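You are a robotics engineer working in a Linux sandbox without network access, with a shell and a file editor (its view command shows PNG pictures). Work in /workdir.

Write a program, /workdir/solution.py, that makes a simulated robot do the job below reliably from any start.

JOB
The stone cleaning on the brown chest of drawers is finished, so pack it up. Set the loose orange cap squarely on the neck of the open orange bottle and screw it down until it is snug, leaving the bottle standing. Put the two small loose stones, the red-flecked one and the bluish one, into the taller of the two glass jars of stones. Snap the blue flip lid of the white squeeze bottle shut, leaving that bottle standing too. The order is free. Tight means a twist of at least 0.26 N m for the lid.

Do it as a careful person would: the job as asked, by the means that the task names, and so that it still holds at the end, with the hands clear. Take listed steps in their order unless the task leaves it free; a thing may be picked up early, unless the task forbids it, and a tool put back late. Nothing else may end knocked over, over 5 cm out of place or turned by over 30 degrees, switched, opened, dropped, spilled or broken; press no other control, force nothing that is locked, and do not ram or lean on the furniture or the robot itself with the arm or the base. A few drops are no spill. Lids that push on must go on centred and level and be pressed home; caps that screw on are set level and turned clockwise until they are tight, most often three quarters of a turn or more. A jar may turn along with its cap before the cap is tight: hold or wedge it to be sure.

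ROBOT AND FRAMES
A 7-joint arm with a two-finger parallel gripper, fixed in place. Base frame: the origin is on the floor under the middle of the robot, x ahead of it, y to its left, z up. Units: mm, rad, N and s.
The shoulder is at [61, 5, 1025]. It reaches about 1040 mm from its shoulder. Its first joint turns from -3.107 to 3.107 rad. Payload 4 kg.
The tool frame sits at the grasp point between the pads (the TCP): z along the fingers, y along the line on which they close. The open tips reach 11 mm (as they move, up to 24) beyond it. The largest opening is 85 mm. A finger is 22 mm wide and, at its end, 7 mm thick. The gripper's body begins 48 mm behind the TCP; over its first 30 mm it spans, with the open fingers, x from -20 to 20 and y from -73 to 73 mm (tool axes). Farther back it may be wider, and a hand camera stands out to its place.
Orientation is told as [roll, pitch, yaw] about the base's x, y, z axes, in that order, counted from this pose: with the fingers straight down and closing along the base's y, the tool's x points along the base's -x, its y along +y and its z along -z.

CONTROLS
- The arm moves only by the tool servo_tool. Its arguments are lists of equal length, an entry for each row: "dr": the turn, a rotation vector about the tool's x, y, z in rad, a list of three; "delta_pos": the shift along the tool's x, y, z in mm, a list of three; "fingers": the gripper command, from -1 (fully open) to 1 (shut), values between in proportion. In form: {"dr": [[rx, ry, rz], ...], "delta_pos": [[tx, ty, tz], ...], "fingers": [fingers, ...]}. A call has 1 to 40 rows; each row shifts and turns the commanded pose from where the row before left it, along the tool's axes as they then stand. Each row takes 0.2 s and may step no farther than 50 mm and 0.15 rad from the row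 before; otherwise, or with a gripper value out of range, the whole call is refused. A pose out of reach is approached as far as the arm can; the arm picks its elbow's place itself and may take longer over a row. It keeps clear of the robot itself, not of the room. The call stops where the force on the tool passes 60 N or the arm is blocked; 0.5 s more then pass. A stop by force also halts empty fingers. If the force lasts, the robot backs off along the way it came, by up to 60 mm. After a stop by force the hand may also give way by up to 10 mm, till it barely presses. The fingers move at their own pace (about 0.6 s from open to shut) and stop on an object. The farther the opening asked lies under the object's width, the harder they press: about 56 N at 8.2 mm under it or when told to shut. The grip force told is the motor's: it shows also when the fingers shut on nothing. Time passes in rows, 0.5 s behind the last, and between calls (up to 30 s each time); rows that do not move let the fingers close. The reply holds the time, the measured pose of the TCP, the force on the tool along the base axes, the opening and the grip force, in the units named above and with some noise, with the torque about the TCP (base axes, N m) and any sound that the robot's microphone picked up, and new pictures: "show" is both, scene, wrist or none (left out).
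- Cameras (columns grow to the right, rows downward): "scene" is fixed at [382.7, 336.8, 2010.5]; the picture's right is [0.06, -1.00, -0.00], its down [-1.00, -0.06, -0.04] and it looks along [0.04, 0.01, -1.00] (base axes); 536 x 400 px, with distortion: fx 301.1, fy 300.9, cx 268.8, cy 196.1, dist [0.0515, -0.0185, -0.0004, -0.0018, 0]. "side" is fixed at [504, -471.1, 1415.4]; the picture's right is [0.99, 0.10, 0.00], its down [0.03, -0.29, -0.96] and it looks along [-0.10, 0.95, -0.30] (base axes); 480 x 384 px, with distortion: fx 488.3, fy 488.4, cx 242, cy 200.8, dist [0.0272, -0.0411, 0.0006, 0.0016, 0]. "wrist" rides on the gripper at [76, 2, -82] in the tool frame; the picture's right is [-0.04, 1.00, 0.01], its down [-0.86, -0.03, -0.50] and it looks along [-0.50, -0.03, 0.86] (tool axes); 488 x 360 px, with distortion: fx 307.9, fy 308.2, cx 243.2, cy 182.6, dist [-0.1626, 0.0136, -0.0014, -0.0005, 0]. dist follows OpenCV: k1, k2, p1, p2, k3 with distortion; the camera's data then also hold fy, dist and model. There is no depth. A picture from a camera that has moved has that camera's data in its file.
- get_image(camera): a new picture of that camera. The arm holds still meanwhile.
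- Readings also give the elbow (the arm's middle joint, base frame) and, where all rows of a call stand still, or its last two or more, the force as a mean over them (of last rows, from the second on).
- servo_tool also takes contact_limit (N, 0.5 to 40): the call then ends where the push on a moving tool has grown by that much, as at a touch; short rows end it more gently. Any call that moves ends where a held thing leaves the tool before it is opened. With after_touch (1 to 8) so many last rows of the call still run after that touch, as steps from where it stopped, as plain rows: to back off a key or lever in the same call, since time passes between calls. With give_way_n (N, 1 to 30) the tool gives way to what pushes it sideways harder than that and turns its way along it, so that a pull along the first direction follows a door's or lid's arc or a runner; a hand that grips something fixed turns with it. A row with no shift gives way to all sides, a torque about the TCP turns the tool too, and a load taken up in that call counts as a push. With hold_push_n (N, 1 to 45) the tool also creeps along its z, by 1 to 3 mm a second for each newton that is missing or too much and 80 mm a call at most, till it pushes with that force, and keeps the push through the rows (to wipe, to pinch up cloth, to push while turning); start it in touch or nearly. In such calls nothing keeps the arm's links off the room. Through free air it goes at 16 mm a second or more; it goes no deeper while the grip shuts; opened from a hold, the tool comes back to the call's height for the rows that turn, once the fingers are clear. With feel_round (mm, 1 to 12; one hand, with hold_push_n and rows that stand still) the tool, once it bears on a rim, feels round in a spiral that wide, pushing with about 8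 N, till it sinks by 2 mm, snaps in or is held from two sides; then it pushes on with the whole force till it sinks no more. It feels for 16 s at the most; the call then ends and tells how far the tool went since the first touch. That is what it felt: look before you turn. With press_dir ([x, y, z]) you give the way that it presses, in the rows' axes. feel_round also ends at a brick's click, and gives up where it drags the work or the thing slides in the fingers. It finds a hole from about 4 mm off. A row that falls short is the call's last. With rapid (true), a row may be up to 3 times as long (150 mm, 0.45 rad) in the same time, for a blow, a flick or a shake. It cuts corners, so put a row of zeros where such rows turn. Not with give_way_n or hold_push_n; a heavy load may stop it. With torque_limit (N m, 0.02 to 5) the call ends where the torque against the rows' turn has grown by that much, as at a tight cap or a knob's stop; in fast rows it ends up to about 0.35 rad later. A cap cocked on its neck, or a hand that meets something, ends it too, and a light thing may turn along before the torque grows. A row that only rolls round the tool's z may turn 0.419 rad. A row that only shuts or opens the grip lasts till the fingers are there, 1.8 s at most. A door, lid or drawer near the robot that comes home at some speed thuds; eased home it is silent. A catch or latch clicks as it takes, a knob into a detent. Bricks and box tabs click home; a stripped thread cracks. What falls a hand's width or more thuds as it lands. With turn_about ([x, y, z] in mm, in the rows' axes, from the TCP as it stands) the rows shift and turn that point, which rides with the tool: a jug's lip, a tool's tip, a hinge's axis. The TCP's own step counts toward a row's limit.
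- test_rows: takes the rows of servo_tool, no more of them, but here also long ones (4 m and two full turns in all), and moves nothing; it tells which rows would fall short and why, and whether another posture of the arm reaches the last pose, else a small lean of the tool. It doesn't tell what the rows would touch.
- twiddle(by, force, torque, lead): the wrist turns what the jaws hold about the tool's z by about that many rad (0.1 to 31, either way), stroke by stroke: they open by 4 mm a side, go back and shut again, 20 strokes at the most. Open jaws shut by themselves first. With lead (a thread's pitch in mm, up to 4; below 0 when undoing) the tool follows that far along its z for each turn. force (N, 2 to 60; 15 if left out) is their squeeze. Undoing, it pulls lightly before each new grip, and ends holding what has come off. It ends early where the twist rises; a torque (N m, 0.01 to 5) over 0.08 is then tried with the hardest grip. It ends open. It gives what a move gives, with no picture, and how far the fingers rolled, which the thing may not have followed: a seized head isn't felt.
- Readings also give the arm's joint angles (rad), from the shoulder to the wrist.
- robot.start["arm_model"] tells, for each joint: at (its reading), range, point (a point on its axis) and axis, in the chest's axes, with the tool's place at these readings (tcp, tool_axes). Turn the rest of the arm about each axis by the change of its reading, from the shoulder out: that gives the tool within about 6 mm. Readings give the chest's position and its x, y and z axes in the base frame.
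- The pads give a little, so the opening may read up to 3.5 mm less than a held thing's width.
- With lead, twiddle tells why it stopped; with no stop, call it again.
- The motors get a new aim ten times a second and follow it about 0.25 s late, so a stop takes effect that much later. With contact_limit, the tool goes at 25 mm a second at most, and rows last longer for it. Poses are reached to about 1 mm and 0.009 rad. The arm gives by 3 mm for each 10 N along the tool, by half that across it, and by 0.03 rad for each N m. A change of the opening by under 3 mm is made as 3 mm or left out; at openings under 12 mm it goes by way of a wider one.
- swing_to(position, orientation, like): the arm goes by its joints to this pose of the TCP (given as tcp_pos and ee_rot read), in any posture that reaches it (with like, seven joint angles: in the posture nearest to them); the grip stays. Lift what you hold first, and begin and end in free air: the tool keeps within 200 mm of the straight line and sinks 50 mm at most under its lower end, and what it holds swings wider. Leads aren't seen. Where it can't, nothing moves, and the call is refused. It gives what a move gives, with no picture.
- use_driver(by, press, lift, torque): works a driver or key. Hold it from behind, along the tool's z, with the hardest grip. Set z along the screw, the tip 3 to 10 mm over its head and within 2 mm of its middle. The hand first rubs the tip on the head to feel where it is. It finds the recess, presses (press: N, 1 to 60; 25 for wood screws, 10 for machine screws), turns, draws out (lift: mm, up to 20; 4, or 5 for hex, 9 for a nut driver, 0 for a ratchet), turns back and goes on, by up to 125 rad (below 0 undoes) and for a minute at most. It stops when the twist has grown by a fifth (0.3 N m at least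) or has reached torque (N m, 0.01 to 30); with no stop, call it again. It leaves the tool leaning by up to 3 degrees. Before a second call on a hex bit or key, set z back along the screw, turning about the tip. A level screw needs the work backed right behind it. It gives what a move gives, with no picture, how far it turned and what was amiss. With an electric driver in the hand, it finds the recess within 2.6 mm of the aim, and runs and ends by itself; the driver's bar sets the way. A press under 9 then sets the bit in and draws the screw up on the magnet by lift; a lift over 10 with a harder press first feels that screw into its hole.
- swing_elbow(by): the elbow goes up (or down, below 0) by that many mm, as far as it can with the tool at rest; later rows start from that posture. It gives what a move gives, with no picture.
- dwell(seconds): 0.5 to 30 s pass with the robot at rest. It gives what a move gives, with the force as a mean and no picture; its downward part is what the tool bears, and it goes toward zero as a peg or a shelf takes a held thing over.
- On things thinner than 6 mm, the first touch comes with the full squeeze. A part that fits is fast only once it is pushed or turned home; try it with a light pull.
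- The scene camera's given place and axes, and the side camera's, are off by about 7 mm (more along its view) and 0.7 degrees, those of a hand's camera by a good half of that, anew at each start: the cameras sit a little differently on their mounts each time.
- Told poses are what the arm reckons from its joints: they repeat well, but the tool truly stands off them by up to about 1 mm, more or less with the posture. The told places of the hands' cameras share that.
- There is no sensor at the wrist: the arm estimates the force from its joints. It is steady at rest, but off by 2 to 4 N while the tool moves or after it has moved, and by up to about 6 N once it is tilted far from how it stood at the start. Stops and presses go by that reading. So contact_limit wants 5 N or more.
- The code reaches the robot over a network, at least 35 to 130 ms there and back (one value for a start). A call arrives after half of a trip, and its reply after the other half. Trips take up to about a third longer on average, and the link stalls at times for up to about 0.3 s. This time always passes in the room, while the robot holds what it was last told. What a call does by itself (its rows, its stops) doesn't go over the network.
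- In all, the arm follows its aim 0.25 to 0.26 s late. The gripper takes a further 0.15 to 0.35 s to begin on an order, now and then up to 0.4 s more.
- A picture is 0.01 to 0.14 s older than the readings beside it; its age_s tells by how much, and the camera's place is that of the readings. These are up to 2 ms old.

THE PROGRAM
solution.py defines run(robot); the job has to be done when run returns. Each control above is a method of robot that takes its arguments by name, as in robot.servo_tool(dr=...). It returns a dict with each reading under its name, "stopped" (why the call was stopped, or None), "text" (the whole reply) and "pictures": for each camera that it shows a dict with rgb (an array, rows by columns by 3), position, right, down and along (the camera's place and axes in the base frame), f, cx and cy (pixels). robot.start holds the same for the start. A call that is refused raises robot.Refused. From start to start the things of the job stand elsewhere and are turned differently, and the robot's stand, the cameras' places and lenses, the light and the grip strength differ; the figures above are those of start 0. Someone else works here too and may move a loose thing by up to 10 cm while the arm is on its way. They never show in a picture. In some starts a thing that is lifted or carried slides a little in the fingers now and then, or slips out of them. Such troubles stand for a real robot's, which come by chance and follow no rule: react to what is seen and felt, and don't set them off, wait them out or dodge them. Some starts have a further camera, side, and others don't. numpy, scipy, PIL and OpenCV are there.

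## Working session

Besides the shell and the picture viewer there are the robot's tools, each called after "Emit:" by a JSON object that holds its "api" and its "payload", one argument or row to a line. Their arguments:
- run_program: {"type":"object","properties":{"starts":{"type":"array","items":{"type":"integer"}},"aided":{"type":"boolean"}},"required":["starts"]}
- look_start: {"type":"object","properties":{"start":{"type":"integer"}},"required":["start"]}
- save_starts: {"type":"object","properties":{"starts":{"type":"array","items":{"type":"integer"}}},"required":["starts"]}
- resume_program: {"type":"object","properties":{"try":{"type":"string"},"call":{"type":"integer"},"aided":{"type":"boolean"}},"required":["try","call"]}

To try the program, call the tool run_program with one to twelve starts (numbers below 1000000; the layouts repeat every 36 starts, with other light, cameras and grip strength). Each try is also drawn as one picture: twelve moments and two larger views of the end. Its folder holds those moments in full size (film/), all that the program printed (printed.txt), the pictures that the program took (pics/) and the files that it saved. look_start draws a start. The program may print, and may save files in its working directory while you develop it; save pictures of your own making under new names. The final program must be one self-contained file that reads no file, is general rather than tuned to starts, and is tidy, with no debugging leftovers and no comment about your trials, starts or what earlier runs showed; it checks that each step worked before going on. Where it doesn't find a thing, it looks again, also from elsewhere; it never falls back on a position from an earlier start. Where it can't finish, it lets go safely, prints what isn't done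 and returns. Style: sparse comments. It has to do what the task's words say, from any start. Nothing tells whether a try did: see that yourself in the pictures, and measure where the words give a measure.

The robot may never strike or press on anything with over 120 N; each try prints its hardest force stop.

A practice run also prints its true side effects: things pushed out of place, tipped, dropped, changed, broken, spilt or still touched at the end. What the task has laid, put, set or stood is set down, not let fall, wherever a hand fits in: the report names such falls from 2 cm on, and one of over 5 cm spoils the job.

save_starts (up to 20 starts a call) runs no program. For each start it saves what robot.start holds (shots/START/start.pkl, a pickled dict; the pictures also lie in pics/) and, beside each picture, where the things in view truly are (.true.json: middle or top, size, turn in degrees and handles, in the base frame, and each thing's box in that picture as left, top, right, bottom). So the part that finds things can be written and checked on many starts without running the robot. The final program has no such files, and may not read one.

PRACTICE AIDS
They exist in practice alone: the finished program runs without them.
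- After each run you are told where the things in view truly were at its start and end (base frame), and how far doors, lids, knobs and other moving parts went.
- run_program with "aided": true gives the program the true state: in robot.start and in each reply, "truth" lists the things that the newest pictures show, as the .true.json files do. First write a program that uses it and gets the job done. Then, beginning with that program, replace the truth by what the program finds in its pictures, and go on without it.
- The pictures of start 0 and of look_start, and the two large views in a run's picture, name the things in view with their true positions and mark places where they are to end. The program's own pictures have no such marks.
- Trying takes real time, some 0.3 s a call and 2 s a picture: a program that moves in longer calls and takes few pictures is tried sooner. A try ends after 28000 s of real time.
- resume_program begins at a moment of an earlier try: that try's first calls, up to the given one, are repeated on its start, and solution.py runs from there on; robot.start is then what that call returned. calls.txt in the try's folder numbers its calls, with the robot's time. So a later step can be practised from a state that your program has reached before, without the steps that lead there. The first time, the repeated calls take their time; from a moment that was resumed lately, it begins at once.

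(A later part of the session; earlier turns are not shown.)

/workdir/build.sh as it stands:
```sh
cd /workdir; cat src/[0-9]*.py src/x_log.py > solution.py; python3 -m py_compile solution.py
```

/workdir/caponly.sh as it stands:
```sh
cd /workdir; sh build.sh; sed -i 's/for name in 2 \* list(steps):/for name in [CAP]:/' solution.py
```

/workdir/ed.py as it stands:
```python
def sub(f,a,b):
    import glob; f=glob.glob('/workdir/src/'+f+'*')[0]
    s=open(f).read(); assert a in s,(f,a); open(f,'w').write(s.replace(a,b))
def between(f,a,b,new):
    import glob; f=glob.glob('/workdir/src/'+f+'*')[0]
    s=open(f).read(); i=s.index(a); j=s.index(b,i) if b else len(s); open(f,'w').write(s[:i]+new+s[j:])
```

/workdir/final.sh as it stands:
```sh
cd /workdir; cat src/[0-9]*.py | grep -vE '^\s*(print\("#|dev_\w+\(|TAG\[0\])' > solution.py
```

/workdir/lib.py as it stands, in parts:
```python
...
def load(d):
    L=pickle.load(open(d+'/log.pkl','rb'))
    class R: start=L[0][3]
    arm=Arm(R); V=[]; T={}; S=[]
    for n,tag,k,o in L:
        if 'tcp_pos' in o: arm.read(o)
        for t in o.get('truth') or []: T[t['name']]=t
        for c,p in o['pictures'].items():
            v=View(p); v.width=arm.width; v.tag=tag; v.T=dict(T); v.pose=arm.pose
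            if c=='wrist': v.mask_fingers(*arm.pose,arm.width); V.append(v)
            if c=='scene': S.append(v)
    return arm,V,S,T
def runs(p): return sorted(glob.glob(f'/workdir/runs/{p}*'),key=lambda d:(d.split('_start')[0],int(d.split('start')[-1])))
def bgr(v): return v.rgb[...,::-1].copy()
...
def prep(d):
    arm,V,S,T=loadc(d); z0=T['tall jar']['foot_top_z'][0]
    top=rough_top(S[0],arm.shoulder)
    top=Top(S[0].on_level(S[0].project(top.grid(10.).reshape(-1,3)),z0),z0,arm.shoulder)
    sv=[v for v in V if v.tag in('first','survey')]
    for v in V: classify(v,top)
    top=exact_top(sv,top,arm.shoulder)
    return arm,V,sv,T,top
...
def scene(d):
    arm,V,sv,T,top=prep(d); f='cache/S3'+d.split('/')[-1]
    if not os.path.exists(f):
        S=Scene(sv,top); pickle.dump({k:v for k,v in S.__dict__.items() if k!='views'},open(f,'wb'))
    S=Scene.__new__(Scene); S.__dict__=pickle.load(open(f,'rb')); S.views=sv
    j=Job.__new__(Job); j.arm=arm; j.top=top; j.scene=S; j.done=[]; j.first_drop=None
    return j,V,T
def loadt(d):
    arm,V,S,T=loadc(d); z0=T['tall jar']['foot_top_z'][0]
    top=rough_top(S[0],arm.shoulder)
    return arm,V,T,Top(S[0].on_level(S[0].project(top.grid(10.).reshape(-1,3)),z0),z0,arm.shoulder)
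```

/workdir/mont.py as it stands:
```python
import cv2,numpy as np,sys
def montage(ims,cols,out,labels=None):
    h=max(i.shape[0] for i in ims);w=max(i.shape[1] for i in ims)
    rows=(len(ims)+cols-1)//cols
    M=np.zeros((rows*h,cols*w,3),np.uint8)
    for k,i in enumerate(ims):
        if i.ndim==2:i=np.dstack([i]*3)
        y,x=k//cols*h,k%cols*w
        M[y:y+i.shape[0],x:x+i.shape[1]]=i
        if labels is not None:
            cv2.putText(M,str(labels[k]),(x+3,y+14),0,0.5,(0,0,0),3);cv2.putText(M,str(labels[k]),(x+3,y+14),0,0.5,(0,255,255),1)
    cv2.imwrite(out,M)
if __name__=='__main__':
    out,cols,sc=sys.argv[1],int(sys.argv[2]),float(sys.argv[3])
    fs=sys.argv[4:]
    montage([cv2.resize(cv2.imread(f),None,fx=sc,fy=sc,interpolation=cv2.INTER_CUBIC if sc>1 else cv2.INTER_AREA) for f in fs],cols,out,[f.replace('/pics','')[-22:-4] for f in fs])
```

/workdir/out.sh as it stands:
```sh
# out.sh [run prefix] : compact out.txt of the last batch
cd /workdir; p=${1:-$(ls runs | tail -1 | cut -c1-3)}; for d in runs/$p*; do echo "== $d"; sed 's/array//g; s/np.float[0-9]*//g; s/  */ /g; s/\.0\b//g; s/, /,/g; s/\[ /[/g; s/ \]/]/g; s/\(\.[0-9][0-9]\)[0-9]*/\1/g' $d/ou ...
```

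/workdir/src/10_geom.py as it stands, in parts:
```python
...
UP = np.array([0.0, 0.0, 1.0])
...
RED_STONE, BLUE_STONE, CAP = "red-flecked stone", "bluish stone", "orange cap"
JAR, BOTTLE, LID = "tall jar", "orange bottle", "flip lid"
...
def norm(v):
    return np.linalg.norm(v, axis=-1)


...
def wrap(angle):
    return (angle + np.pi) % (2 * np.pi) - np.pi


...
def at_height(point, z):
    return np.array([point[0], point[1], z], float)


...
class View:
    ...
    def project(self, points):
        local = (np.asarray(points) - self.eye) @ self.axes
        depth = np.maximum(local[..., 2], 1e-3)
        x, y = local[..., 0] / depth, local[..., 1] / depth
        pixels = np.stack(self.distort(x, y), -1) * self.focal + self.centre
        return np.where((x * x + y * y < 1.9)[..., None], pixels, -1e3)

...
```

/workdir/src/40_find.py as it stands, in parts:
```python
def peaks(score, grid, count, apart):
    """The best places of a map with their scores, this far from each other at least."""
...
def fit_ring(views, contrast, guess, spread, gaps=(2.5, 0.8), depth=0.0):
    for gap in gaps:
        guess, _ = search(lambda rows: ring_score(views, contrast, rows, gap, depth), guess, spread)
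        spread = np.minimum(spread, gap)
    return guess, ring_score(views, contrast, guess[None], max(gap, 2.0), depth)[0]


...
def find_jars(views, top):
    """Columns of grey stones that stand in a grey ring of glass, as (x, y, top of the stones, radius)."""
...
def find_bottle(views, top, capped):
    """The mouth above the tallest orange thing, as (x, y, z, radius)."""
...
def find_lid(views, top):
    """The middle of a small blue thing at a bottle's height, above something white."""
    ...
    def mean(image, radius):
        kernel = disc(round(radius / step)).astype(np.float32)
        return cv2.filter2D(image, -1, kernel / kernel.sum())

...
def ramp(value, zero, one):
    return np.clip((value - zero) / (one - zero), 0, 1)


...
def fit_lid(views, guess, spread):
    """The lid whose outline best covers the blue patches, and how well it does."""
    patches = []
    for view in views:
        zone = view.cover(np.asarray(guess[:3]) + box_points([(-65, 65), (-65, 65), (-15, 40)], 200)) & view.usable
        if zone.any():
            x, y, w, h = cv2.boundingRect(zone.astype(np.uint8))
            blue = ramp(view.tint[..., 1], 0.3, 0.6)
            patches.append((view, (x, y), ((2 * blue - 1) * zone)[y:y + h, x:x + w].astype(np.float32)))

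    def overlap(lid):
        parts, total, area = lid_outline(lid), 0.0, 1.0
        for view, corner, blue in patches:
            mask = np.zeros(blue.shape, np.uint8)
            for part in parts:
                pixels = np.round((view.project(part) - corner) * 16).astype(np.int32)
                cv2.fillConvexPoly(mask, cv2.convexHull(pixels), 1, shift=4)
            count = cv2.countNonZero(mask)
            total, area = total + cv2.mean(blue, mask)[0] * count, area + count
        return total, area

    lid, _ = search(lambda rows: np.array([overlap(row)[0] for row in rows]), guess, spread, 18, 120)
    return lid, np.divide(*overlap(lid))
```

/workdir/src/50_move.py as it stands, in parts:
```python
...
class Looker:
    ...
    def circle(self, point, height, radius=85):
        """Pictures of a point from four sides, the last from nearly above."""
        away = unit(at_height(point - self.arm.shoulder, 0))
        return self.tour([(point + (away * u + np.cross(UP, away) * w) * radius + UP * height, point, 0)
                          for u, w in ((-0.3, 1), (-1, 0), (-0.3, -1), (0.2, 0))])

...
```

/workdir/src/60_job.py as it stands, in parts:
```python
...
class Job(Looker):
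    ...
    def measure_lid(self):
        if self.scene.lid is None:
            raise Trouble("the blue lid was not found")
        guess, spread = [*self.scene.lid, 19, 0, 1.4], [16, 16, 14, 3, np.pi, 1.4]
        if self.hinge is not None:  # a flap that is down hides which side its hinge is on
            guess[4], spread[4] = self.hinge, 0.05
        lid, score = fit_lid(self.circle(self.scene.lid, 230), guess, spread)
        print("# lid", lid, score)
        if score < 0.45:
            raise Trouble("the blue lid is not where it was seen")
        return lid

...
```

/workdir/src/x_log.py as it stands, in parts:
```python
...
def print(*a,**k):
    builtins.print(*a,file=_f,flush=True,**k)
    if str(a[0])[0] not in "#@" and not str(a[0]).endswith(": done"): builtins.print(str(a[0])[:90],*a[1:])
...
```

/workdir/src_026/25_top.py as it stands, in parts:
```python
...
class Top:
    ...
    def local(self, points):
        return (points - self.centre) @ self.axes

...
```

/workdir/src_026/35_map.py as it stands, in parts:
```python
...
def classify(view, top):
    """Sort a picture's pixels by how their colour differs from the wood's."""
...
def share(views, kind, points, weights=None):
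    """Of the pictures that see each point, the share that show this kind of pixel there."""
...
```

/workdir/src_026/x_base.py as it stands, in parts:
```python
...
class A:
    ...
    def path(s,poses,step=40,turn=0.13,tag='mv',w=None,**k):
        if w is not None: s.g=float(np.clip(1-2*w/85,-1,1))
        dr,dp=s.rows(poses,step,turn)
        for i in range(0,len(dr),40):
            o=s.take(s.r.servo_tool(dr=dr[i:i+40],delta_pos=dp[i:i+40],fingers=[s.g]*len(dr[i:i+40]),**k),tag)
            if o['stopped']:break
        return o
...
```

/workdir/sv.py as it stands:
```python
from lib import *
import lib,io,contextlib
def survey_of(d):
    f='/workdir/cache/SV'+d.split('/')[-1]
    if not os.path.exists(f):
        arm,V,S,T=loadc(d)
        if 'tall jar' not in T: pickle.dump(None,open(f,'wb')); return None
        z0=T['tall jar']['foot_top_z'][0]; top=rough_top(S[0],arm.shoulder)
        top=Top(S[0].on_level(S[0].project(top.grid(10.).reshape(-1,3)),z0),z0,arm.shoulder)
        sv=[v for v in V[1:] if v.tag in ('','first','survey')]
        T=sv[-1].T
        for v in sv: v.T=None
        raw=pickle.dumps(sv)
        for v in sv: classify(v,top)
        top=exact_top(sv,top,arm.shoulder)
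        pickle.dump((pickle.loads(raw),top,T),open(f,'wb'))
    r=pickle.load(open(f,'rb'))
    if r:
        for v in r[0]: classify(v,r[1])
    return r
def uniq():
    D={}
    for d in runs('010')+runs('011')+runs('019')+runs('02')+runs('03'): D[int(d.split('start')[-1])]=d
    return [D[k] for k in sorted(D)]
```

Emit:
{"api": "run_program", "payload": {
  "starts": [1,2,18,40,42,50,55],
  "aided": true
}}

```text
start 1: the program ran to its end; ended at 342 s after 202 calls; force stops 0; side effects: none; picture: runs/030_start1/film.png
truly, at the start (base frame, mm): cleaner bottle middle [545.0, 262.0, 871.0], turned -147.0 degrees; jasper stone middle [394.0, 250.0, 764.0], turned -73.0 degrees; tall jar middle [504.0, 398.0, 864.0], turned -75.0 degrees; sodalite stone middle [333.0, 268.0, 763.0], turned -21.0 degrees; cream cleanser flip lid middle [880.0, 340.0, 953.0], turned to 125.2 degrees (shut 0.0, open 150.0); field stone middle [502.0, 398.0, 902.0], turned 47.0 degrees; field stone middle [507.0, 396.0, 876.0], turned 82.0 degrees; field stone middle [503.0, 400.0, 850.0], turned -5.0 degrees; wooden urn middle [253.0, 340.0, 841.0], turned -93.0 degrees; sock rabbit middle [284.0, 455.0, 870.0], turned -38.0 degrees; field stone middle [506.0, 393.0, 823.0], turned -67.0 degrees; field stone middle [505.0, 397.0, 797.0], turned -79.0 degrees
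truly, at the end (base frame, mm): cleaner bottle middle [544.0, 263.0, 871.0], turned -144.0 degrees; jasper stone middle [394.0, 250.0, 764.0], turned -73.0 degrees; tall jar middle [504.0, 398.0, 864.0], turned -75.0 degrees; sodalite stone middle [333.0, 268.0, 763.0], turned -21.0 degrees; cream cleanser flip lid middle [880.0, 340.0, 953.0], turned to 125.2 degrees (shut 0.0, open 150.0); lid middle [544.0, 263.0, 979.0], turned -50.0 degrees; field stone middle [502.0, 398.0, 902.0], turned 47.0 degrees; field stone middle [507.0, 396.0, 876.0], turned 82.0 degrees; field stone middle [503.0, 400.0, 850.0], turned -5.0 degrees; field stone middle [506.0, 393.0, 823.0], turned -67.0 degrees; field stone middle [505.0, 397.0, 797.0], turned -79.0 degrees; field stone middle [505.0, 399.0, 770.0], turned 147.0 degrees; mounted sketch middle [586.0, 536.0, 903.0], turned -17.0 degrees; field stone middle [769.0, 446.0, 850.0], turned 153.0 degrees; field stone middle [768.0, 445.0, 823.0], turned -73.0 degrees; short jar middle [767.0, 445.0, 834.0], turned -95.0 degrees
truly, parts that move: cream cleanser flip lid turns from 0 (shut) to 150 (open) degrees: 125.2 at the start, 125.2 to 125.2 on the way, 125.2 at the end; corner chest top drawer slides from 0 (shut) to 283 (open) mm: 0 at the start, 0 to 0 on the way, 0 at the end
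red-flecked stone: NOT done
bluish stone: NOT done
flip lid: NOT done

start 2: the program ran to its end; ended at 314 s after 181 calls; force stops 0; side effects: none; picture: runs/030_start2/film.png
truly, at the start (base frame, mm): cleaner bottle middle [533.0, 107.0, 987.0], turned -146.0 degrees; jasper stone middle [708.0, 152.0, 865.0], turned 38.0 degrees; tall jar middle [703.0, 55.0, 980.0], turned 143.0 degrees; sodalite stone middle [607.0, 188.0, 865.0], turned -70.0 degrees; cream cleanser flip lid middle [380.0, -248.0, 1088.0], turned to 119.1 degrees (shut 0.0, open 150.0); lid middle [433.0, -6.0, 867.0], turned 137.0 degrees; cream cleanser middle [402.0, -222.0, 962.0], turned 139.0 degrees; field stone middle [530.0, -173.0, 963.0], turned 57.0 degrees; field stone middle [529.0, -172.0, 933.0], turned -170.0 degrees; short jar middle [529.0, -171.0, 945.0], turned 169.0 degrees; field stone middle [527.0, -169.0, 903.0], turned 9.0 degrees; field stone middle [529.0, -169.0, 873.0], turned -165.0 degrees; field stone middle [706.0, 56.0, 1023.0], turned -95.0 degrees; field stone middle [699.0, 54.0, 993.0], turned -60.0 degrees; field stone middle [706.0, 53.0, 963.0], turned -147.0 degrees; field stone middle [698.0, 58.0, 933.0], turned 152.0 degrees
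truly, at the end (base frame, mm): cleaner bottle middle [534.0, 107.0, 987.0], turned -148.0 degrees; jasper stone middle [708.0, 152.0, 865.0], turned 38.0 degrees; tall jar middle [703.0, 55.0, 980.0], turned 143.0 degrees; sodalite stone middle [607.0, 188.0, 865.0], turned -70.0 degrees; cream cleanser flip lid middle [380.0, -248.0, 1088.0], turned to 119.1 degrees (shut 0.0, open 150.0); lid middle [534.0, 107.0, 1110.0], turned 56.0 degrees; field stone middle [706.0, 56.0, 1023.0], turned -95.0 degrees; field stone middle [699.0, 54.0, 993.0], turned -60.0 degrees; field stone middle [706.0, 53.0, 963.0], turned -147.0 degrees; field stone middle [698.0, 58.0, 933.0], turned 152.0 degrees; field stone middle [702.0, 54.0, 903.0], turned 139.0 degrees; field stone middle [530.0, -173.0, 963.0], turned 57.0 degrees; field stone middle [704.0, 54.0, 873.0], turned 6.0 degrees; short jar middle [529.0, -171.0, 945.0], turned 169.0 degrees; mounted sketch middle [739.0, -159.0, 1012.0], turned -137.0 degrees; field stone middle [527.0, -169.0, 903.0], turned 9.0 degrees
truly, parts that move: cream cleanser flip lid turns from 0 (shut) to 150 (open) degrees: 119.1 at the start, 119.1 to 119.1 on the way, 119.1 at the end; corner chest top drawer slides from 0 (shut) to 321 (open) mm: 0 at the start, 0 to 0 on the way, 0 at the end
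red-flecked stone: NOT done
bluish stone: NOT done
flip lid: NOT done

start 18: the program ran to its end; ended at 343 s after 243 calls; force stops 0; side effects: none; picture: runs/030_start18/film.png
truly, at the start (base frame, mm): cleaner bottle middle [607.0, 341.0, 854.0], turned 0.0 degrees; jasper stone middle [370.0, 361.0, 748.0], turned -180.0 degrees; tall jar middle [452.0, 461.0, 848.0], turned -101.0 degrees; sodalite stone middle [499.0, 359.0, 748.0], turned -6.0 degrees; cream cleanser flip lid middle [845.0, 439.0, 948.0], turned to 115.5 degrees (shut 0.0, open 150.0); wooden urn middle [278.0, 357.0, 825.0], turned -114.0 degrees; sock rabbit middle [319.0, 545.0, 854.0], turned -36.0 degrees; field stone middle [450.0, 463.0, 885.0], turned 21.0 degrees
truly, at the end (base frame, mm): cleaner bottle middle [608.0, 340.0, 854.0], turned -3.0 degrees; jasper stone middle [370.0, 361.0, 748.0], turned -180.0 degrees; tall jar middle [452.0, 461.0, 848.0], turned -101.0 degrees; sodalite stone middle [499.0, 359.0, 748.0], turned -6.0 degrees; cream cleanser flip lid middle [845.0, 439.0, 948.0], turned to 115.5 degrees (shut 0.0, open 150.0); lid middle [608.0, 340.0, 962.0], turned 9.0 degrees; field stone middle [653.0, 464.0, 833.0], turned 149.0 degrees; field stone middle [450.0, 463.0, 885.0], turned 21.0 degrees; field stone middle [653.0, 463.0, 807.0], turned -78.0 degrees; short jar middle [651.0, 463.0, 817.0], turned -100.0 degrees; field stone middle [454.0, 458.0, 859.0], turned 57.0 degrees; field stone middle [650.0, 462.0, 781.0], turned 100.0 degrees; field stone middle [452.0, 464.0, 833.0], turned -31.0 degrees; field stone middle [451.0, 456.0, 807.0], turned -92.0 degrees; cream cleanser middle [815.0, 438.0, 834.0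], turned -89.0 degrees; field stone middle [650.0, 464.0, 755.0], turned -74.0 degrees
truly, parts that move: cream cleanser flip lid turns from 0 (shut) to 150 (open) degrees: 115.5 at the start, 115.5 to 115.5 on the way, 115.5 at the end; piano key c eight slides from 0 (shut) to 9 (open) mm: -0 at the start, -0 to -0 on the way, -0 at the end; piano key a sharp seven slides from 0 (shut) to 9 (open) mm: -0 at the start, -0 to -0 on the way, -0 at the end; corner chest top drawer slides from 0 (shut) to 280 (open) mm: 0 at the start, 0 to 0 on the way, 0 at the end
red-flecked stone: NOT done
bluish stone: NOT done
flip lid: NOT done

start 40: the program ran to its end; ended at 701 s after 436 calls; force stops 0; side effects: none; picture: runs/030_start40/film.png
truly, at the start (base frame, mm): cleaner bottle middle [387.0, 639.0, 995.0], turned 158.0 degrees; jasper stone middle [421.0, 458.0, 873.0], turned 108.0 degrees; tall jar middle [534.0, 467.0, 988.0], turned -167.0 degrees; sodalite stone middle [507.0, 573.0, 873.0], turned -5.0 degrees; cream cleanser flip lid middle [454.0, 56.0, 1096.0], turned to 145.3 degrees (shut 0.0, open 150.0); cream cleanser middle [457.0, 99.0, 974.0], turned 176.0 degrees; field stone middle [514.0, 287.0, 971.0], turned 82.0 degrees; baseball glove middle [505.0, -98.0, 947.0], turned 176.0 degrees; field stone middle [512.0, 287.0, 941.0], turned -145.0 degrees; short jar middle [511.0, 288.0, 953.0], turned -166.0 degrees; model car middle [628.0, 87.0, 874.0], turned 176.0 degrees; field stone middle [509.0, 289.0, 911.0], turned 34.0 degrees; field stone middle [511.0, 290.0, 881.0], turned -140.0 degrees; lid middle [397.0, 293.0, 875.0], turned 173.0 degrees; mounted sketch middle [703.0, 328.0, 1032.0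], turned -93.0 degrees; field stone middle [535.0, 469.0, 1031.0], turned -45.0 degrees
truly, at the end (base frame, mm): cleaner bottle middle [394.0, 645.0, 995.0], turned 158.0 degrees; jasper stone middle [421.0, 458.0, 873.0], turned 108.0 degrees; tall jar middle [534.0, 467.0, 988.0], turned -167.0 degrees; sodalite stone middle [507.0, 573.0, 873.0], turned -5.0 degrees; cream cleanser flip lid middle [454.0, 56.0, 1096.0], turned to 145.3 degrees (shut 0.0, open 150.0); lid middle [394.0, 645.0, 1119.0], turned 61.0 degrees; field stone middle [535.0, 469.0, 1031.0], turned -45.0 degrees; field stone middle [532.0, 463.0, 1001.0], turned -9.0 degrees; field stone middle [536.0, 467.0, 971.0], turned -96.0 degrees; wooden urn middle [479.0, 782.0, 965.0], turned -173.0 degrees; field stone middle [528.0, 465.0, 941.0], turned -158.0 degrees; sock rabbit middle [627.0, 720.0, 993.0], turned -121.0 degrees; field stone middle [533.0, 465.0, 911.0], turned -171.0 degrees; field stone middle [535.0, 466.0, 881.0], turned 56.0 degrees; field stone middle [514.0, 287.0, 971.0], turned 82.0 degrees
truly, parts that move: cream cleanser flip lid turns from 0 (shut) to 150 (open) degrees: 145.3 at the start, 145.3 to 145.3 on the way, 145.3 at the end; corner chest top drawer slides from 0 (shut) to 322 (open) mm: 0 at the start, 0 to 0 on the way, 0 at the end
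red-flecked stone: NOT done
bluish stone: NOT done
flip lid: NOT done

start 42: the program ran to its end; ended at 295 s after 177 calls; force stops 0; side effects: none; picture: runs/030_start42/film.png
truly, at the start (base frame, mm): cleaner bottle middle [498.0, 279.0, 881.0], turned -125.0 degrees; jasper stone middle [370.0, 329.0, 773.0], turned 179.0 degrees; tall jar middle [401.0, 460.0, 875.0], turned -96.0 degrees; sodalite stone middle [258.0, 414.0, 773.0], turned 125.0 degrees; cream cleanser flip lid middle [802.0, 388.0, 995.0], turned to 102.6 degrees (shut 0.0, open 150.0); field stone middle [399.0, 461.0, 913.0], turned 26.0 degrees; wooden urn middle [198.0, 340.0, 860.0], turned -134.0 degrees; field stone middle [403.0, 457.0, 887.0], turned 61.0 degrees; sock rabbit middle [252.0, 500.0, 895.0], turned -42.0 degrees; field stone middle [401.0, 463.0, 860.0], turned -26.0 degrees; field stone middle [401.0, 455.0, 833.0], turned -87.0 degrees; field stone middle [402.0, 459.0, 807.0], turned -100.0 degrees
truly, at the end (base frame, mm): cleaner bottle middle [498.0, 279.0, 881.0], turned -127.0 degrees; jasper stone middle [370.0, 329.0, 773.0], turned 179.0 degrees; tall jar middle [401.0, 460.0, 875.0], turned -96.0 degrees; sodalite stone middle [258.0, 414.0, 773.0], turned 125.0 degrees; cream cleanser flip lid middle [802.0, 388.0, 995.0], turned to 102.6 degrees (shut 0.0, open 150.0); lid middle [498.0, 279.0, 991.0], turned -121.0 degrees; field stone middle [399.0, 461.0, 913.0], turned 26.0 degrees; field stone middle [606.0, 416.0, 860.0], turned 151.0 degrees; field stone middle [403.0, 457.0, 887.0], turned 61.0 degrees; field stone middle [606.0, 415.0, 833.0], turned -76.0 degrees; short jar middle [604.0, 415.0, 844.0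], turned -98.0 degrees; field stone middle [401.0, 463.0, 860.0], turned -26.0 degrees; field stone middle [401.0, 455.0, 833.0], turned -87.0 degrees; field stone middle [603.0, 414.0, 807.0], turned 102.0 degrees; field stone middle [402.0, 459.0, 807.0], turned -100.0 degrees; field stone middle [603.0, 416.0, 780.0], turned -71.0 degrees
truly, parts that move: cream cleanser flip lid turns from 0 (shut) to 150 (open) degrees: 102.6 at the start, 102.6 to 102.6 on the way, 102.6 at the end; piano key c eight slides from 0 (shut) to 10 (open) mm: -0 at the start, -0 to -0 on the way, -0 at the end; piano key a sharp seven slides from 0 (shut) to 10 (open) mm: -0 at the start, -0 to -0 on the way, -0 at the end; piano key b seven slides from 0 (shut) to 10 (open) mm: -0 at the start, -0 to -0 on the way, -0 at the end; corner chest top drawer slides from 0 (shut) to 286 (open) mm: 0 at the start, 0 to 0 on the way, 0 at the end
red-flecked stone: NOT done
bluish stone: NOT done
flip lid: NOT done

start 50: the program ran to its end; ended at 304 s after 182 calls; force stops 0; side effects: none; picture: runs/030_start50/film.png
truly, at the start (base frame, mm): cleaner bottle middle [562.0, 262.0, 858.0], turned -111.0 degrees; jasper stone middle [375.0, 260.0, 752.0], turned 127.0 degrees; tall jar middle [479.0, 423.0, 852.0], turned -88.0 degrees; sodalite stone middle [413.0, 306.0, 752.0], turned 121.0 degrees; cream cleanser flip lid middle [863.0, 330.0, 957.0], turned to 133.0 degrees (shut 0.0, open 150.0)
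truly, at the end (base frame, mm): cleaner bottle middle [560.0, 264.0, 858.0], turned -111.0 degrees; jasper stone middle [375.0, 260.0, 752.0], turned 127.0 degrees; tall jar middle [479.0, 423.0, 852.0], turned -88.0 degrees; sodalite stone middle [413.0, 306.0, 752.0], turned 121.0 degrees; cream cleanser flip lid middle [863.0, 330.0, 957.0], turned to 133.0 degrees (shut 0.0, open 150.0); lid middle [560.0, 264.0, 966.0], turned -72.0 degrees; field stone middle [477.0, 424.0, 890.0], turned 34.0 degrees; field stone middle [677.0, 351.0, 837.0], turned 105.0 degrees; field stone middle [481.0, 421.0, 863.0], turned 69.0 degrees; field stone middle [675.0, 350.0, 811.0], turned -122.0 degrees; short jar middle [675.0, 351.0, 821.0], turned -144.0 degrees; field stone middle [478.0, 426.0, 837.0], turned -18.0 degrees; field stone middle [479.0, 418.0, 811.0], turned -80.0 degrees; field stone middle [673.0, 351.0, 785.0], turned 56.0 degrees; field stone middle [480.0, 422.0, 785.0], turned -92.0 degrees; field stone middle [674.0, 353.0, 759.0], turned -117.0 degrees
truly, parts that move: cream cleanser flip lid turns from 0 (shut) to 150 (open) degrees: 133 at the start, 133 to 133 on the way, 133 at the end; piano key c eight slides from 0 (shut) to 9 (open) mm: -0 at the start, -0 to -0 on the way, -0 at the end; piano key a sharp seven slides from 0 (shut) to 9 (open) mm: -0 at the start, -0 to -0 on the way, -0 at the end; corner chest top drawer slides from 0 (shut) to 280 (open) mm: 0 at the start, 0 to 0 on the way, 0 at the end
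red-flecked stone: NOT done
bluish stone: NOT done
flip lid: NOT done

start 55: the program ran to its end; ended at 310 s after 180 calls; force stops 0; side effects: none; picture: runs/030_start55/film.png
truly, at the start (base frame, mm): cleaner bottle middle [289.0, 414.0, 970.0], turned -171.0 degrees; jasper stone middle [360.0, 594.0, 852.0], turned 148.0 degrees; tall jar middle [437.0, 454.0, 964.0], turned -162.0 degrees; sodalite stone middle [302.0, 532.0, 852.0], turned -33.0 degrees; cream cleanser flip lid middle [402.0, 38.0, 1056.0], turned to 146.0 degrees (shut 0.0, open 150.0); baseball glove middle [463.0, -110.0, 923.0], turned -180.0 degrees; cream cleanser middle [402.0, 77.0, 944.0], turned -180.0 degrees; model car middle [569.0, 78.0, 854.0], turned -180.0 degrees; field stone middle [445.0, 248.0, 947.0], turned 68.0 degrees; field stone middle [444.0, 249.0, 918.0], turned -159.0 degrees; short jar middle [444.0, 251.0, 930.0], turned 180.0 degrees; lid middle [299.0, 180.0, 854.0], turned 178.0 degrees; field stone middle [442.0, 252.0, 889.0], turned 20.0 degrees
truly, at the end (base frame, mm): cleaner bottle middle [285.0, 411.0, 970.0], turned -173.0 degrees; jasper stone middle [360.0, 594.0, 852.0], turned 148.0 degrees; tall jar middle [437.0, 454.0, 964.0], turned -162.0 degrees; sodalite stone middle [302.0, 532.0, 852.0], turned -33.0 degrees; cream cleanser flip lid middle [402.0, 38.0, 1056.0], turned to 146.0 degrees (shut 0.0, open 150.0); lid middle [285.0, 411.0, 1091.0], turned 49.0 degrees; field stone middle [438.0, 456.0, 1006.0], turned -41.0 degrees; field stone middle [436.0, 450.0, 977.0], turned -5.0 degrees; field stone middle [440.0, 455.0, 947.0], turned -92.0 degrees; field stone middle [432.0, 452.0,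 918.0], turned -154.0 degrees; field stone middle [445.0, 248.0, 947.0], turned 68.0 degrees; field stone middle [437.0, 452.0, 889.0], turned -166.0 degrees; field stone middle [444.0, 249.0, 918.0], turned -159.0 degrees; short jar middle [444.0, 251.0, 930.0], turned 180.0 degrees; field stone middle [439.0, 453.0, 860.0], turned 60.0 degrees; field stone middle [442.0, 252.0, 889.0], turned 20.0 degrees
truly, parts that move: cream cleanser flip lid turns from 0 (shut) to 150 (open) degrees: 146 at the start, 146 to 146 on the way, 146 at the end; corner chest top drawer slides from 0 (shut) to 313 (open) mm: 0 at the start, 0 to 0 on the way, 0 at the end
red-flecked stone: NOT done
bluish stone: NOT done
flip lid: NOT done
```

```bash
cd /workdir; sh final.sh; cat > t67.py <<'E'
from lib import *
for d in sum([runs(a) for a in sys.argv[1:]],[]):
    L=pickle.load(open(d+'/log.pkl','rb')); S=[]; r0=None; tot=0; tilt=0
    for n,tag,k,o in L:
        T={t['name']:t for t in o.get('truth') or []}
        if tag==CAP and 'lid' in T and 'cleaner bottle' in T and norm(np.subtract(T['lid']['centre'],T['cleaner bottle']['centre'])[:2])<14 and 40<T['lid']['foot_top_z'][0]-T['cleaner bottle']['centre'][2] and T['lid']['foot_top_z'][0]<T['cleaner bottle']['foot_top_z'][1]-5:
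            r=T['cleaner bottle']['yaw']-T['lid']['yaw']; b=T['cleaner bottle']['yaw']
            if r0 is None: r0,b0=r,b
            tot+=(r-r0+180)%360-180; r0=r; tilt=max(tilt,T['cleaner bottle']['tilt'])
            if o['pictures'] and tot>245: S.append('%d/%d'%(tot,(b0-b+180)%360-180))
    print(d[-9:],'tilt',tilt,*S)
E
python3 t67.py 030; sh out.sh 030 | grep -E "==|tw |plan"
```

```text
30_start1 tilt 1 254/2 260/12 269/20 269/-22 269/-17 270/-6 270/-25 269/-2 270/-24 269/-2 269/-23 270/-3 270/-3
30_start2 tilt 0 246/12 251/24 251/-20 269/-16 271/6 271/-23 271/0 271/-23 271/-1 270/2
0_start18 tilt 2 254/3 269/5 270/22 270/-23 270/5 269/-22 270/7 270/-21 270/2 270/-21 270/2 269/3
0_start40 tilt 1 247/16 251/29 251/-23 270/-13 270/17 270/-22 270/7 270/-28 270/0 270/0
0_start42 tilt 1 251/6 258/16 258/-23 270/-14 270/9 270/-22 270/1 270/-22 271/1 270/2
0_start50 tilt 1 257/0 272/3 271/20 271/-26 271/-4 271/-25 271/-2 271/-25 272/-3 271/-2
0_start55 tilt 1 255/0 270/2 270/19 271/-27 270/-23 270/0 271/-22 270/1 270/-21 270/1 270/2
== runs/030_start1
# plan 55.20 -0.15 32.83
# tw 42:-177 40:-142 40:-142 = None crept 3.2 lag -9
# tw 38:-153 37:-171 23:403 = None crept 8.9 lag 9
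# tw 25:-83 25:-130 23:131 = 0.27 crept -0.3 lag 2
# tw 25:-113 24:-110 23:352 = 0.47 crept 0.6 lag 13
# tw 25:-65 25:-121 23:271 = 0.39 crept 1.6 lag 12
== runs/030_start18
# plan 55.00 0 3.66
# plan 46.00 -0.35 12.03
# tw 37:44 35:-51 35:353 -2:42 = 0.40 crept -0.8 lag 0
# tw 37:122 38:151 33:273 0:43 = 0.12 crept -0.3 lag 0
# tw 42:63 42:201 40:442 = 0.23 crept -0 lag 14
# tw 42:295 39:11 40:402 = 0.38 crept 0.4 lag 12
== runs/030_start2
# plan 59.87 0 32.43
# tw 48:-94 48:91 47:400 = 0.31 crept 0.4 lag 15
# tw 49:-217 49:20 49:551 = 0.53 crept 0.2 lag 11
# tw 49:-138 49:-10 48:384 = 0.40 crept 0.3 lag 16
# tw 49:24 47:01 48:495 = 0.48 crept 0.5 lag 20
== runs/030_start40
# plan 60.16 0.55 23.15
# tw 26:511 27:451 27:434 1:252 = -0.02 crept -2.2 lag 0
# tw 30:254 30:341 27:803 0:211 = 0.45 crept -1.2 lag 0
# tw 29:215 28:431 26:782 0:181 = 0.34 crept -1.7 lag 0
# tw 30:266 28:30 25:442 1:332 = 0.40 crept -1.8 lag 0
== runs/030_start42
# plan 55.80 0 17.44
# tw 48:46 48:-140 45:613 = 0.75 crept 0.1 lag 15
# tw 48:95 47:101 46:741 = 0.64 crept -0 lag 14
# tw 49:-103 47:11 48:397 = 0.37 crept 0.3 lag 11
# tw 50:106 49:190 50:457 = 0.25 crept 0.4 lag 10
== runs/030_start50
# plan 54.87 -0.15 11.68
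# tw 47:-144 46:-150 46:460 = 0.62 crept 0.4 lag 18
# tw 41:77 42:-30 42:243 = 0.27 crept 0.5 lag 14
# tw 42:-127 42:-300 44:302 = 0.61 crept 0.6 lag 18
== runs/030_start55
# plan 59.08 0 33.22
# tw 40:-256 40:-256 40:-256 = None crept 5.7 lag -9
# tw 36:-55 36:-40 34:200 = 0.25 crept -0.3 lag 10
# tw 37:-125 35:-101 32:281 = 0.39 crept 1.1 lag 9
# tw 37:-185 33:-91 34:241 = 0.33 crept 2.5 lag 11
```

```bash
cd /workdir; cat > t68.py <<'E'
from sv import *
lib.print=lambda *a:None
f='cache/lids.pkl'
if not os.path.exists(f):
    D=[]
    for d in sum([runs(a) for a in ('021','022','023','025','026','027')],[]):
        if d.endswith('025_start51'): continue
        arm,V,T,top=loadt(d); R=[v for v in V if v.tag==LID]
        if len(R)<5 or abs(R[0].eye[2]-top.z*1.25-230)>60: continue
        sv,top,T0=survey_of(d); T=R[3].T
        for v in R: v.T=None
        D.append((d[14:],top,R[:5],find_lid(sv,top),T['cream cleanser'],T['cream cleanser flip lid']))
    pickle.dump(D,open(f,'wb'))
for d,top,vs,g,b,l in pickle.load(open(f,'rb')):
    for v in vs: classify(v,top)
    c=at_height(b['centre'],b['foot_top_z'][1]); t=time.time(); out=[]
    lid=[*g,19,0,1.4]
    for spread in ([16,16,14,3,np.pi,1.4],[5,5,14,2,.3,.3]):
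        lid,s=fit_lid(vs[:4],lid,spread)
        out+=[(lid[:3]-c).round().astype(int),'%.1f %d %d %.2f |'%(lid[3]/top.z*800,np.degrees(wrap(lid[4]-np.radians(b['yaw']+90))),np.degrees(wrap(lid[5]-np.radians(l['now']))),s)]
    print(d[1:3],d[9:],(g-c).round().astype(int),*out)
E
time python3 t68.py | tr -s ' '
```

```text
21 1 [ 3 2 -4] [0 1 1] 18.6 -1 -1 0.95 | [0 1 1] 18.7 -1 -1 0.95 |
21 3 [ 1 4 -10] [0 0 0] 18.5 0 -2 0.94 | [-1 0 0] 18.6 0 -3 0.94 |
21 4 [ 0 -2 -16] [0 0 1] 19.6 0 -1 0.82 | [0 0 1] 19.6 0 -3 0.82 |
21 6 [ 2 -2 -5] [-1 0 1] 21.0 -1 0 0.97 | [-1 0 1] 21.1 0 -1 0.97 |
21 9 [-2 -5 -5] [-1 -1 3] 20.2 -2 -4 0.93 | [-1 0 3] 20.1 0 -3 0.94 |
21 13 [-2 -1 0] [ 0 -1 0] 18.7 0 0 0.62 | [ 0 -1 1] 18.6 2 0 0.61 |
21 15 [ 3 0 -12] [2 1 0] 18.7 0 -2 0.97 | [2 1 0] 18.7 0 -2 0.97 |
22 4 [ 0 -4 -8] [0 0 2] 19.5 0 -2 0.83 | [0 0 2] 19.5 0 -2 0.83 |
22 6 [ 2 -2 -5] [-1 0 0] 21.1 0 0 0.97 | [-1 0 0] 21.1 0 -1 0.97 |
22 9 [-2 -5 -5] [-1 0 3] 20.1 0 -2 0.94 | [-1 0 3] 20.1 -1 -2 0.94 |
22 13 [-1 -6 -8] [0 0 1] 18.7 0 0 0.96 | [0 0 1] 18.7 0 0 0.95 |
23 2 [ -1 -5 -11] [0 0 0] 19.2 0 -1 0.97 | [0 0 0] 19.3 0 -2 0.96 |
23 5 [-1 -3 -8] [0 0 1] 18.3 0 -2 0.87 | [0 0 1] 18.3 0 -2 0.87 |
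23 9 [-2 -5 -5] [-1 0 1] 20.3 -1 -1 0.97 | [-1 0 1] 20.4 0 -2 0.96 |
23 12 [ 4 -3 -8] [1 0 1] 20.3 0 -4 0.84 | [1 0 1] 20.3 0 -4 0.84 |
23 18 [ 5 -2 -8] [0 0 1] 19.7 0 -1 0.97 | [0 0 1] 19.7 0 0 0.96 |
23 40 [ 3 -6 -16] [ 1 -1 1] 19.5 0 -3 0.76 | [ 1 -1 2] 19.5 0 -2 0.76 |
25 37 [ 0 -2 -4] [-1 0 1] 18.5 0 0 0.91 | [-1 0 1] 18.5 0 -1 0.91 |
25 39 [ 1 -3 -3] [0 0 1] 18.1 0 0 0.76 | [0 0 1] 18.1 0 -1 0.76 |
25 42 [ 3 -1 -5] [ 0 -1 1] 20.9 0 0 0.98 | [ 0 -1 1] 21.1 0 -1 0.97 |
25 45 [ -1 -1 -12] [0 0 1] 20.3 -1 -6 0.94 | [0 0 0] 20.0 -1 -1 0.96 |
25 900017 [ 1 -2 -9] [1 2 1] 20.3 0 -2 0.96 | [1 2 0] 20.4 0 -2 0.96 |
26 44 [-1 0 -3] [-2 0 1] 20.0 0 0 0.96 | [-1 0 1] 20.1 0 -1 0.96 |
26 49 [ 1 -1 -8] [2 0 0] 18.6 0 0 0.96 | [2 0 1] 18.5 0 0 0.96 |
26 50 [ 3 1 -8] [0 0 1] 20.9 0 -3 0.97 | [0 0 0] 20.9 0 -4 0.96 |
26 51 [ 0 -3 -12] [0 1 2] 18.2 0 0 0.96 | [0 1 2] 18.3 0 -1 0.96 |
26 55 [ -2 -11 -21] [0 0 0] 18.6 0 -3 0.84 | [0 0 1] 18.6 0 -4 0.83 |
26 78 [ 3 -2 -5] [0 0 1] 20.8 0 0 0.96 | [0 0 1] 20.9 0 0 0.96 |
27 40 [ 3 -4 -16] [ 1 -1 0] 19.7 0 -5 0.76 | [ 1 -1 1] 19.6 0 -4 0.77 |
27 41 [ 3 -5 -16] [ 3 -1 -13] 20.0 -5 -17 0.46 | [1 0 1] 17.8 0 0 0.62 |
27 46 [ 5 1 -11] [ 0 -1 1] 19.6 -1 0 0.96 | [ 0 -1 1] 19.6 -1 0 0.96 |
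real	2m32.368s
user	2m54.687s
sys	0m3.691s
```

```bash
cd /workdir; cat > t69.py <<'E'
from sv import *
rows=[]
for d,top,vs,g,b,l in pickle.load(open('cache/lids.pkl','rb')):
    if d in ('021_start13','027_start41','027_start40','025_start39'):
        ims=[]
        for v in vs[:4]:
            classify(v,top); c=v.project(g).astype(np.float32)
            ims+=[cv2.getRectSubPix(im,(150,150),tuple(c)) for im in (bgr(v),np.dstack([ramp(v.tint[...,1],.3,.6)*255]*3).astype(np.uint8))]
        rows.append(np.hstack(ims))
cv2.imwrite('o.png',np.vstack(rows))
E
python3 t69.py
```

```text
(no output)
```

View /workdir/o.png

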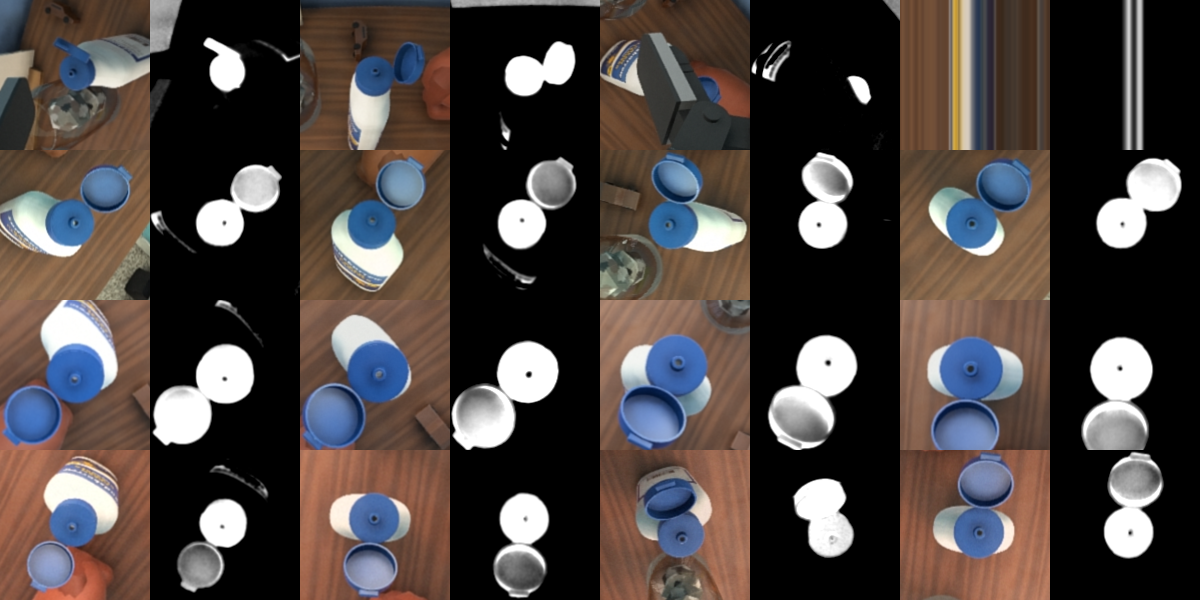

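```bash
cd /workdir; python3 - <<'E'
from ed import *
sub('40','''            blue = ramp(view.tint[..., 1], 0.3, 0.6)
''','''            blue = ramp(view.tint[..., 1], 0.3, 0.58)
            blue = np.maximum(blue, ndimage.binary_erosion(ndimage.binary_fill_holes(blue > 0.5)))
''')
sub('60','guess, spread = [*self.scene.lid, 19, 0, 1.4], [16, 16, 14, 3, np.pi, 1.4]','guess, spread = [*(self.scene.lid + 9 * UP), 19, 0, 1.4], [14, 14, 14, 3, np.pi, 1.4]')
sub('60','''        lid, score = fit_lid(self.circle(self.scene.lid, 230), guess, spread)
''','''        views = self.circle(self.scene.lid, 230)
        lid, score = fit_lid(views, fit_lid(views, guess, spread)[0], np.minimum(spread, [5, 5, 14, 2, 0.3, 0.3]))
        lid[5] = wrap(lid[5] - 1.4) + 1.4
''')
E
sed -i 's/lid=\[\*g,19/lid=[*(g+9*UP),19/; s/\[16,16,14/[14,14,14/' t68.py; python3 t68.py | tr -s ' ' | cut -d'|' -f2 | tr '\n' ';'
cat > t70.py <<'E'
from sv import *
S=[]; lib.print=lambda *a:S.append(a[-1])
for d in uniq():
    r=survey_of(d)
    if not r: continue
    sv,top,T=r; S.clear()
    j=find_jars(sv,top); m=find_bottle(sv,top,False); l=find_lid(sv,top)
    e=lambda p,n:int(norm((p[:3]-T[n]['centre'])[:2]))
    print(d[23:],'jar',*S[0][:3],e(j[0],'tall jar'),int(j[0][2]+4*j[0][3]-j[1][2]-4*j[1][3]),'bot',*sorted(S[1])[::-1][:2],e(m,'cleaner bottle'),'lid',*S[2])
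E
python3 t70.py | sed 's/0\././g'
```

```text
 [0 1 1] 18.7 -1 -1 0.97 ; [-1 0 0] 18.7 0 -3 0.96 ; [0 0 1] 19.7 0 -3 0.92 ; [-1 0 0] 21.1 -1 -1 0.97 ; [-1 0 3] 20.1 0 -2 0.95 ; [ 0 -1 0] 18.8 1 0 0.61 ; [2 1 0] 18.7 0 -2 0.97 ; [0 0 2] 19.5 0 -2 0.97 ; [-1 0 0] 21.1 0 0 0.97 ; [-1 0 3] 20.1 -1 -2 0.95 ; [0 0 1] 18.9 0 -1 0.96 ; [ 0 0 -1] 19.4 0 -2 0.97 ; [0 0 1] 18.2 0 -2 0.97 ; [-1 0 1] 20.4 -1 -1 0.97 ; [1 0 1] 20.3 0 -4 0.96 ; [0 0 1] 19.7 0 -1 0.97 ; [ 1 -1 1] 19.5 0 -3 0.89 ; [0 1 1] 18.6 0 -1 0.96 ; [0 0 1] 18.3 0 -2 0.89 ; [ 0 -1 1] 21.1 0 -1 0.97 ; [0 0 0] 20.1 0 -1 0.96 ; [1 2 1] 20.3 0 -2 0.97 ; [-1 0 1] 20.1 0 -1 0.97 ; [2 0 0] 18.6 0 0 0.97 ; [0 0 1] 20.9 0 -4 0.97 ; [0 1 1] 18.4 0 -1 0.97 ; [0 0 1] 18.6 0 -4 0.96 ; [0 0 0] 21.0 0 -1 0.96 ; [ 0 -1 0] 19.7 0 -5 0.92 ; [1 0 1] 17.9 0 0 0.79 ; [ 0 -1 1] 19.6 0 0 0.97 ;0 jar .35 .3 .17 0 102 bot .57 .26 0 lid .77 .26
1 jar .35 .32 .17 0 82 bot .65 .33 0 lid .77 .15
2 jar .37 .31 .15 1 104 bot .87 .26 0 lid .78 .18
3 jar .35 .31 .12 1 89 bot .71 .37 0 lid .76 .17
4 jar .35 .34 .15 0 85 bot .58 .53 1 lid .8 .24
5 jar .34 .27 .19 1 64 bot .69 .22 1 lid .78 .21
6 jar .35 .33 .15 1 90 bot .66 .49 0 lid .79 .3
7 jar .32 .24 .16 1 90 bot .51 .18 0 lid .79 .11
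8 jar .33 .28 .14 0 84 bot .64 .46 0 lid .79 .2
9 jar .34 .27 .18 0 87 bot .7 .4 0 lid .81 .12
10 jar .33 .32 .15 2 89 bot .62 .3 0 lid .78 .26
11 jar .33 .25 .15 1 88 bot .63 .28 1 lid .77 .08
12 jar .33 .29 .16 0 82 bot .6 .32 0 lid .78 .21
13 jar .33 .29 .21 1 90 bot .64 .38 0 lid .76 .25
14 jar .35 .32 .17 0 88 bot .65 .27 0 lid .78 .14
15 jar .33 .28 .18 1 92 bot .76 .19 1 lid .79 .4
16 jar .32 .31 .13 1 88 bot .62 .33 1 lid .79 .21
17 jar .34 .32 .16 0 90 bot .63 .26 0 lid .77 .21
18 jar .34 .32 .12 1 89 bot .63 .11 0 lid .77 .23
19 jar .34 .32 .15 1 98 bot .71 .47 0 lid .76 .51
37 jar .31 .3 .17 0 79 bot .7 .37 0 lid .76 .11
38 jar .33 .28 .14 1 84 bot .76 .59 0 lid .79 .21
39 jar .4 .36 .16 0 78 bot .6 .29 0 lid .75 .19
40 jar .34 .32 .14 1 91 bot .46 .39 0 lid .8 .18
41 jar .33 .25 .13 3 70 bot .63 .33 1 lid .7 .02
42 jar .33 .31 .15 0 90 bot .6 .22 0 lid .77 .34Traceback (most recent call last):
  File "/workdir/t70.py", line 4, in <module>
    r=survey_of(d)
  File "/workdir/sv.py", line 8, in survey_of
    z0=T['tall jar']['foot_top_z'][0]; top=rough_top(S[0],arm.shoulder)
                                                     ~^^^
IndexError: list index out of range
```

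```bash
cd /workdir; rm -rf runs/028_* runs/029_*; cat > t70.py <<'E'
from sv import *
lib.print=lambda *a:None
for d in uniq():
    r=survey_of(d)
    if not r: continue
    views,top,T=r
    grid = top.grid(4.0, -10)
    column = np.mean([share(views, "orange", grid + UP * top.z * h) for h in (0.19, 0.22, 0.25, 0.27)], 0); M=[]
    for place, filled in peaks(cv2.GaussianBlur(column, (0, 0), 3), grid, 3, 60):
        ring, score = fit_ring(views, hollow, np.array([*place[:2], 1.29 * top.z, 0.0213 * top.z]), [14, 14, 20, 3], (4.0, 2.0))
        M.append((score*filled,norm((ring[:3]-T['cleaner bottle']['centre'])[:2])>6))
    grid = top.grid(6.0, -20)[:, :, None] + UP * np.arange(0.2, 0.31, 0.01)[:, None] * top.z
    blue = share(views, "blue", grid)
    blue = ndimage.gaussian_filter(blue, (1.5, 1.5, 1)) - ndimage.gaussian_filter(blue, (9, 9, 1))
    P=peaks(blue,grid,2,80); b=max([m[0] for m in M if m[1]],default=0)
    if b>.2 or P[1][1]>.3: print(d[23:],'%.2f %.2f'%(max(M)[0],b),[(top.local(p).round(),round(float(s),2)) for p,s in P],top.half.round())
E
python3 t70.py
```

```text
0 0.57 0.26 [(array([201., -39., 194.]), 0.77), (array([285., -45., 169.]), 0.26)] [533. 215.]
2 0.87 0.26 [(array([204., -36., 205.]), 0.78), (array([360.,  60., 171.]), 0.18)] [542. 218.]
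3 0.71 0.37 [(array([170., -30., 174.]), 0.76), (array([-442.,   36.,  196.]), 0.17)] [462. 188.]
4 0.58 0.27 [(array([183., -38., 216.]), 0.8), (array([261., -20., 172.]), 0.24)] [515. 220.]
5 0.69 0.22 [(array([185., -37., 175.]), 0.78), (array([-463.,   41.,  190.]), 0.21)] [483. 195.]
6 0.66 0.33 [(array([188., -36., 206.]), 0.79), (array([-460.,  132.,  229.]), 0.3)] [480. 194.]
12 0.60 0.32 [(array([185., -37., 199.]), 0.78), (array([269., -43., 153.]), 0.21)] [483. 195.]
14 0.65 0.27 [(array([186., -32., 193.]), 0.78), (array([270., -26., 171.]), 0.14)] [470. 190.]
15 0.76 0.19 [(array([207., -39., 201.]), 0.79), (array([111., 201., 236.]), 0.4)] [545. 221.]
17 0.63 0.26 [(array([188., -32., 193.]), 0.77), (array([272., -32., 170.]), 0.21)] [486. 196.]
19 0.71 0.06 [(array([208., -38., 193.]), 0.76), (array([-224.,  190.,  168.]), 0.51)] [526. 214.]
40 0.46 0.39 [(array([210., -38., 207.]), 0.8), (array([294., -38., 172.]), 0.18)] [542. 220.]
42 0.60 0.06 [(array([184., -36., 206.]), 0.77), (array([292., -18., 153.]), 0.34)] [478. 194.]
50 0.70 0.28 [(array([202., -32., 193.]), 0.73), (array([316., -50., 148.]), 0.56)] [454. 190.]
3600 0.62 0.24 [(array([206., -38., 194.]), 0.77), (array([290., -44., 169.]), 0.32)] [534. 214.]
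900017 0.61 0.25 [(array([188., -32., 193.]), 0.77), (array([-466.,  130.,  224.]), 0.48)] [486. 196.]
```

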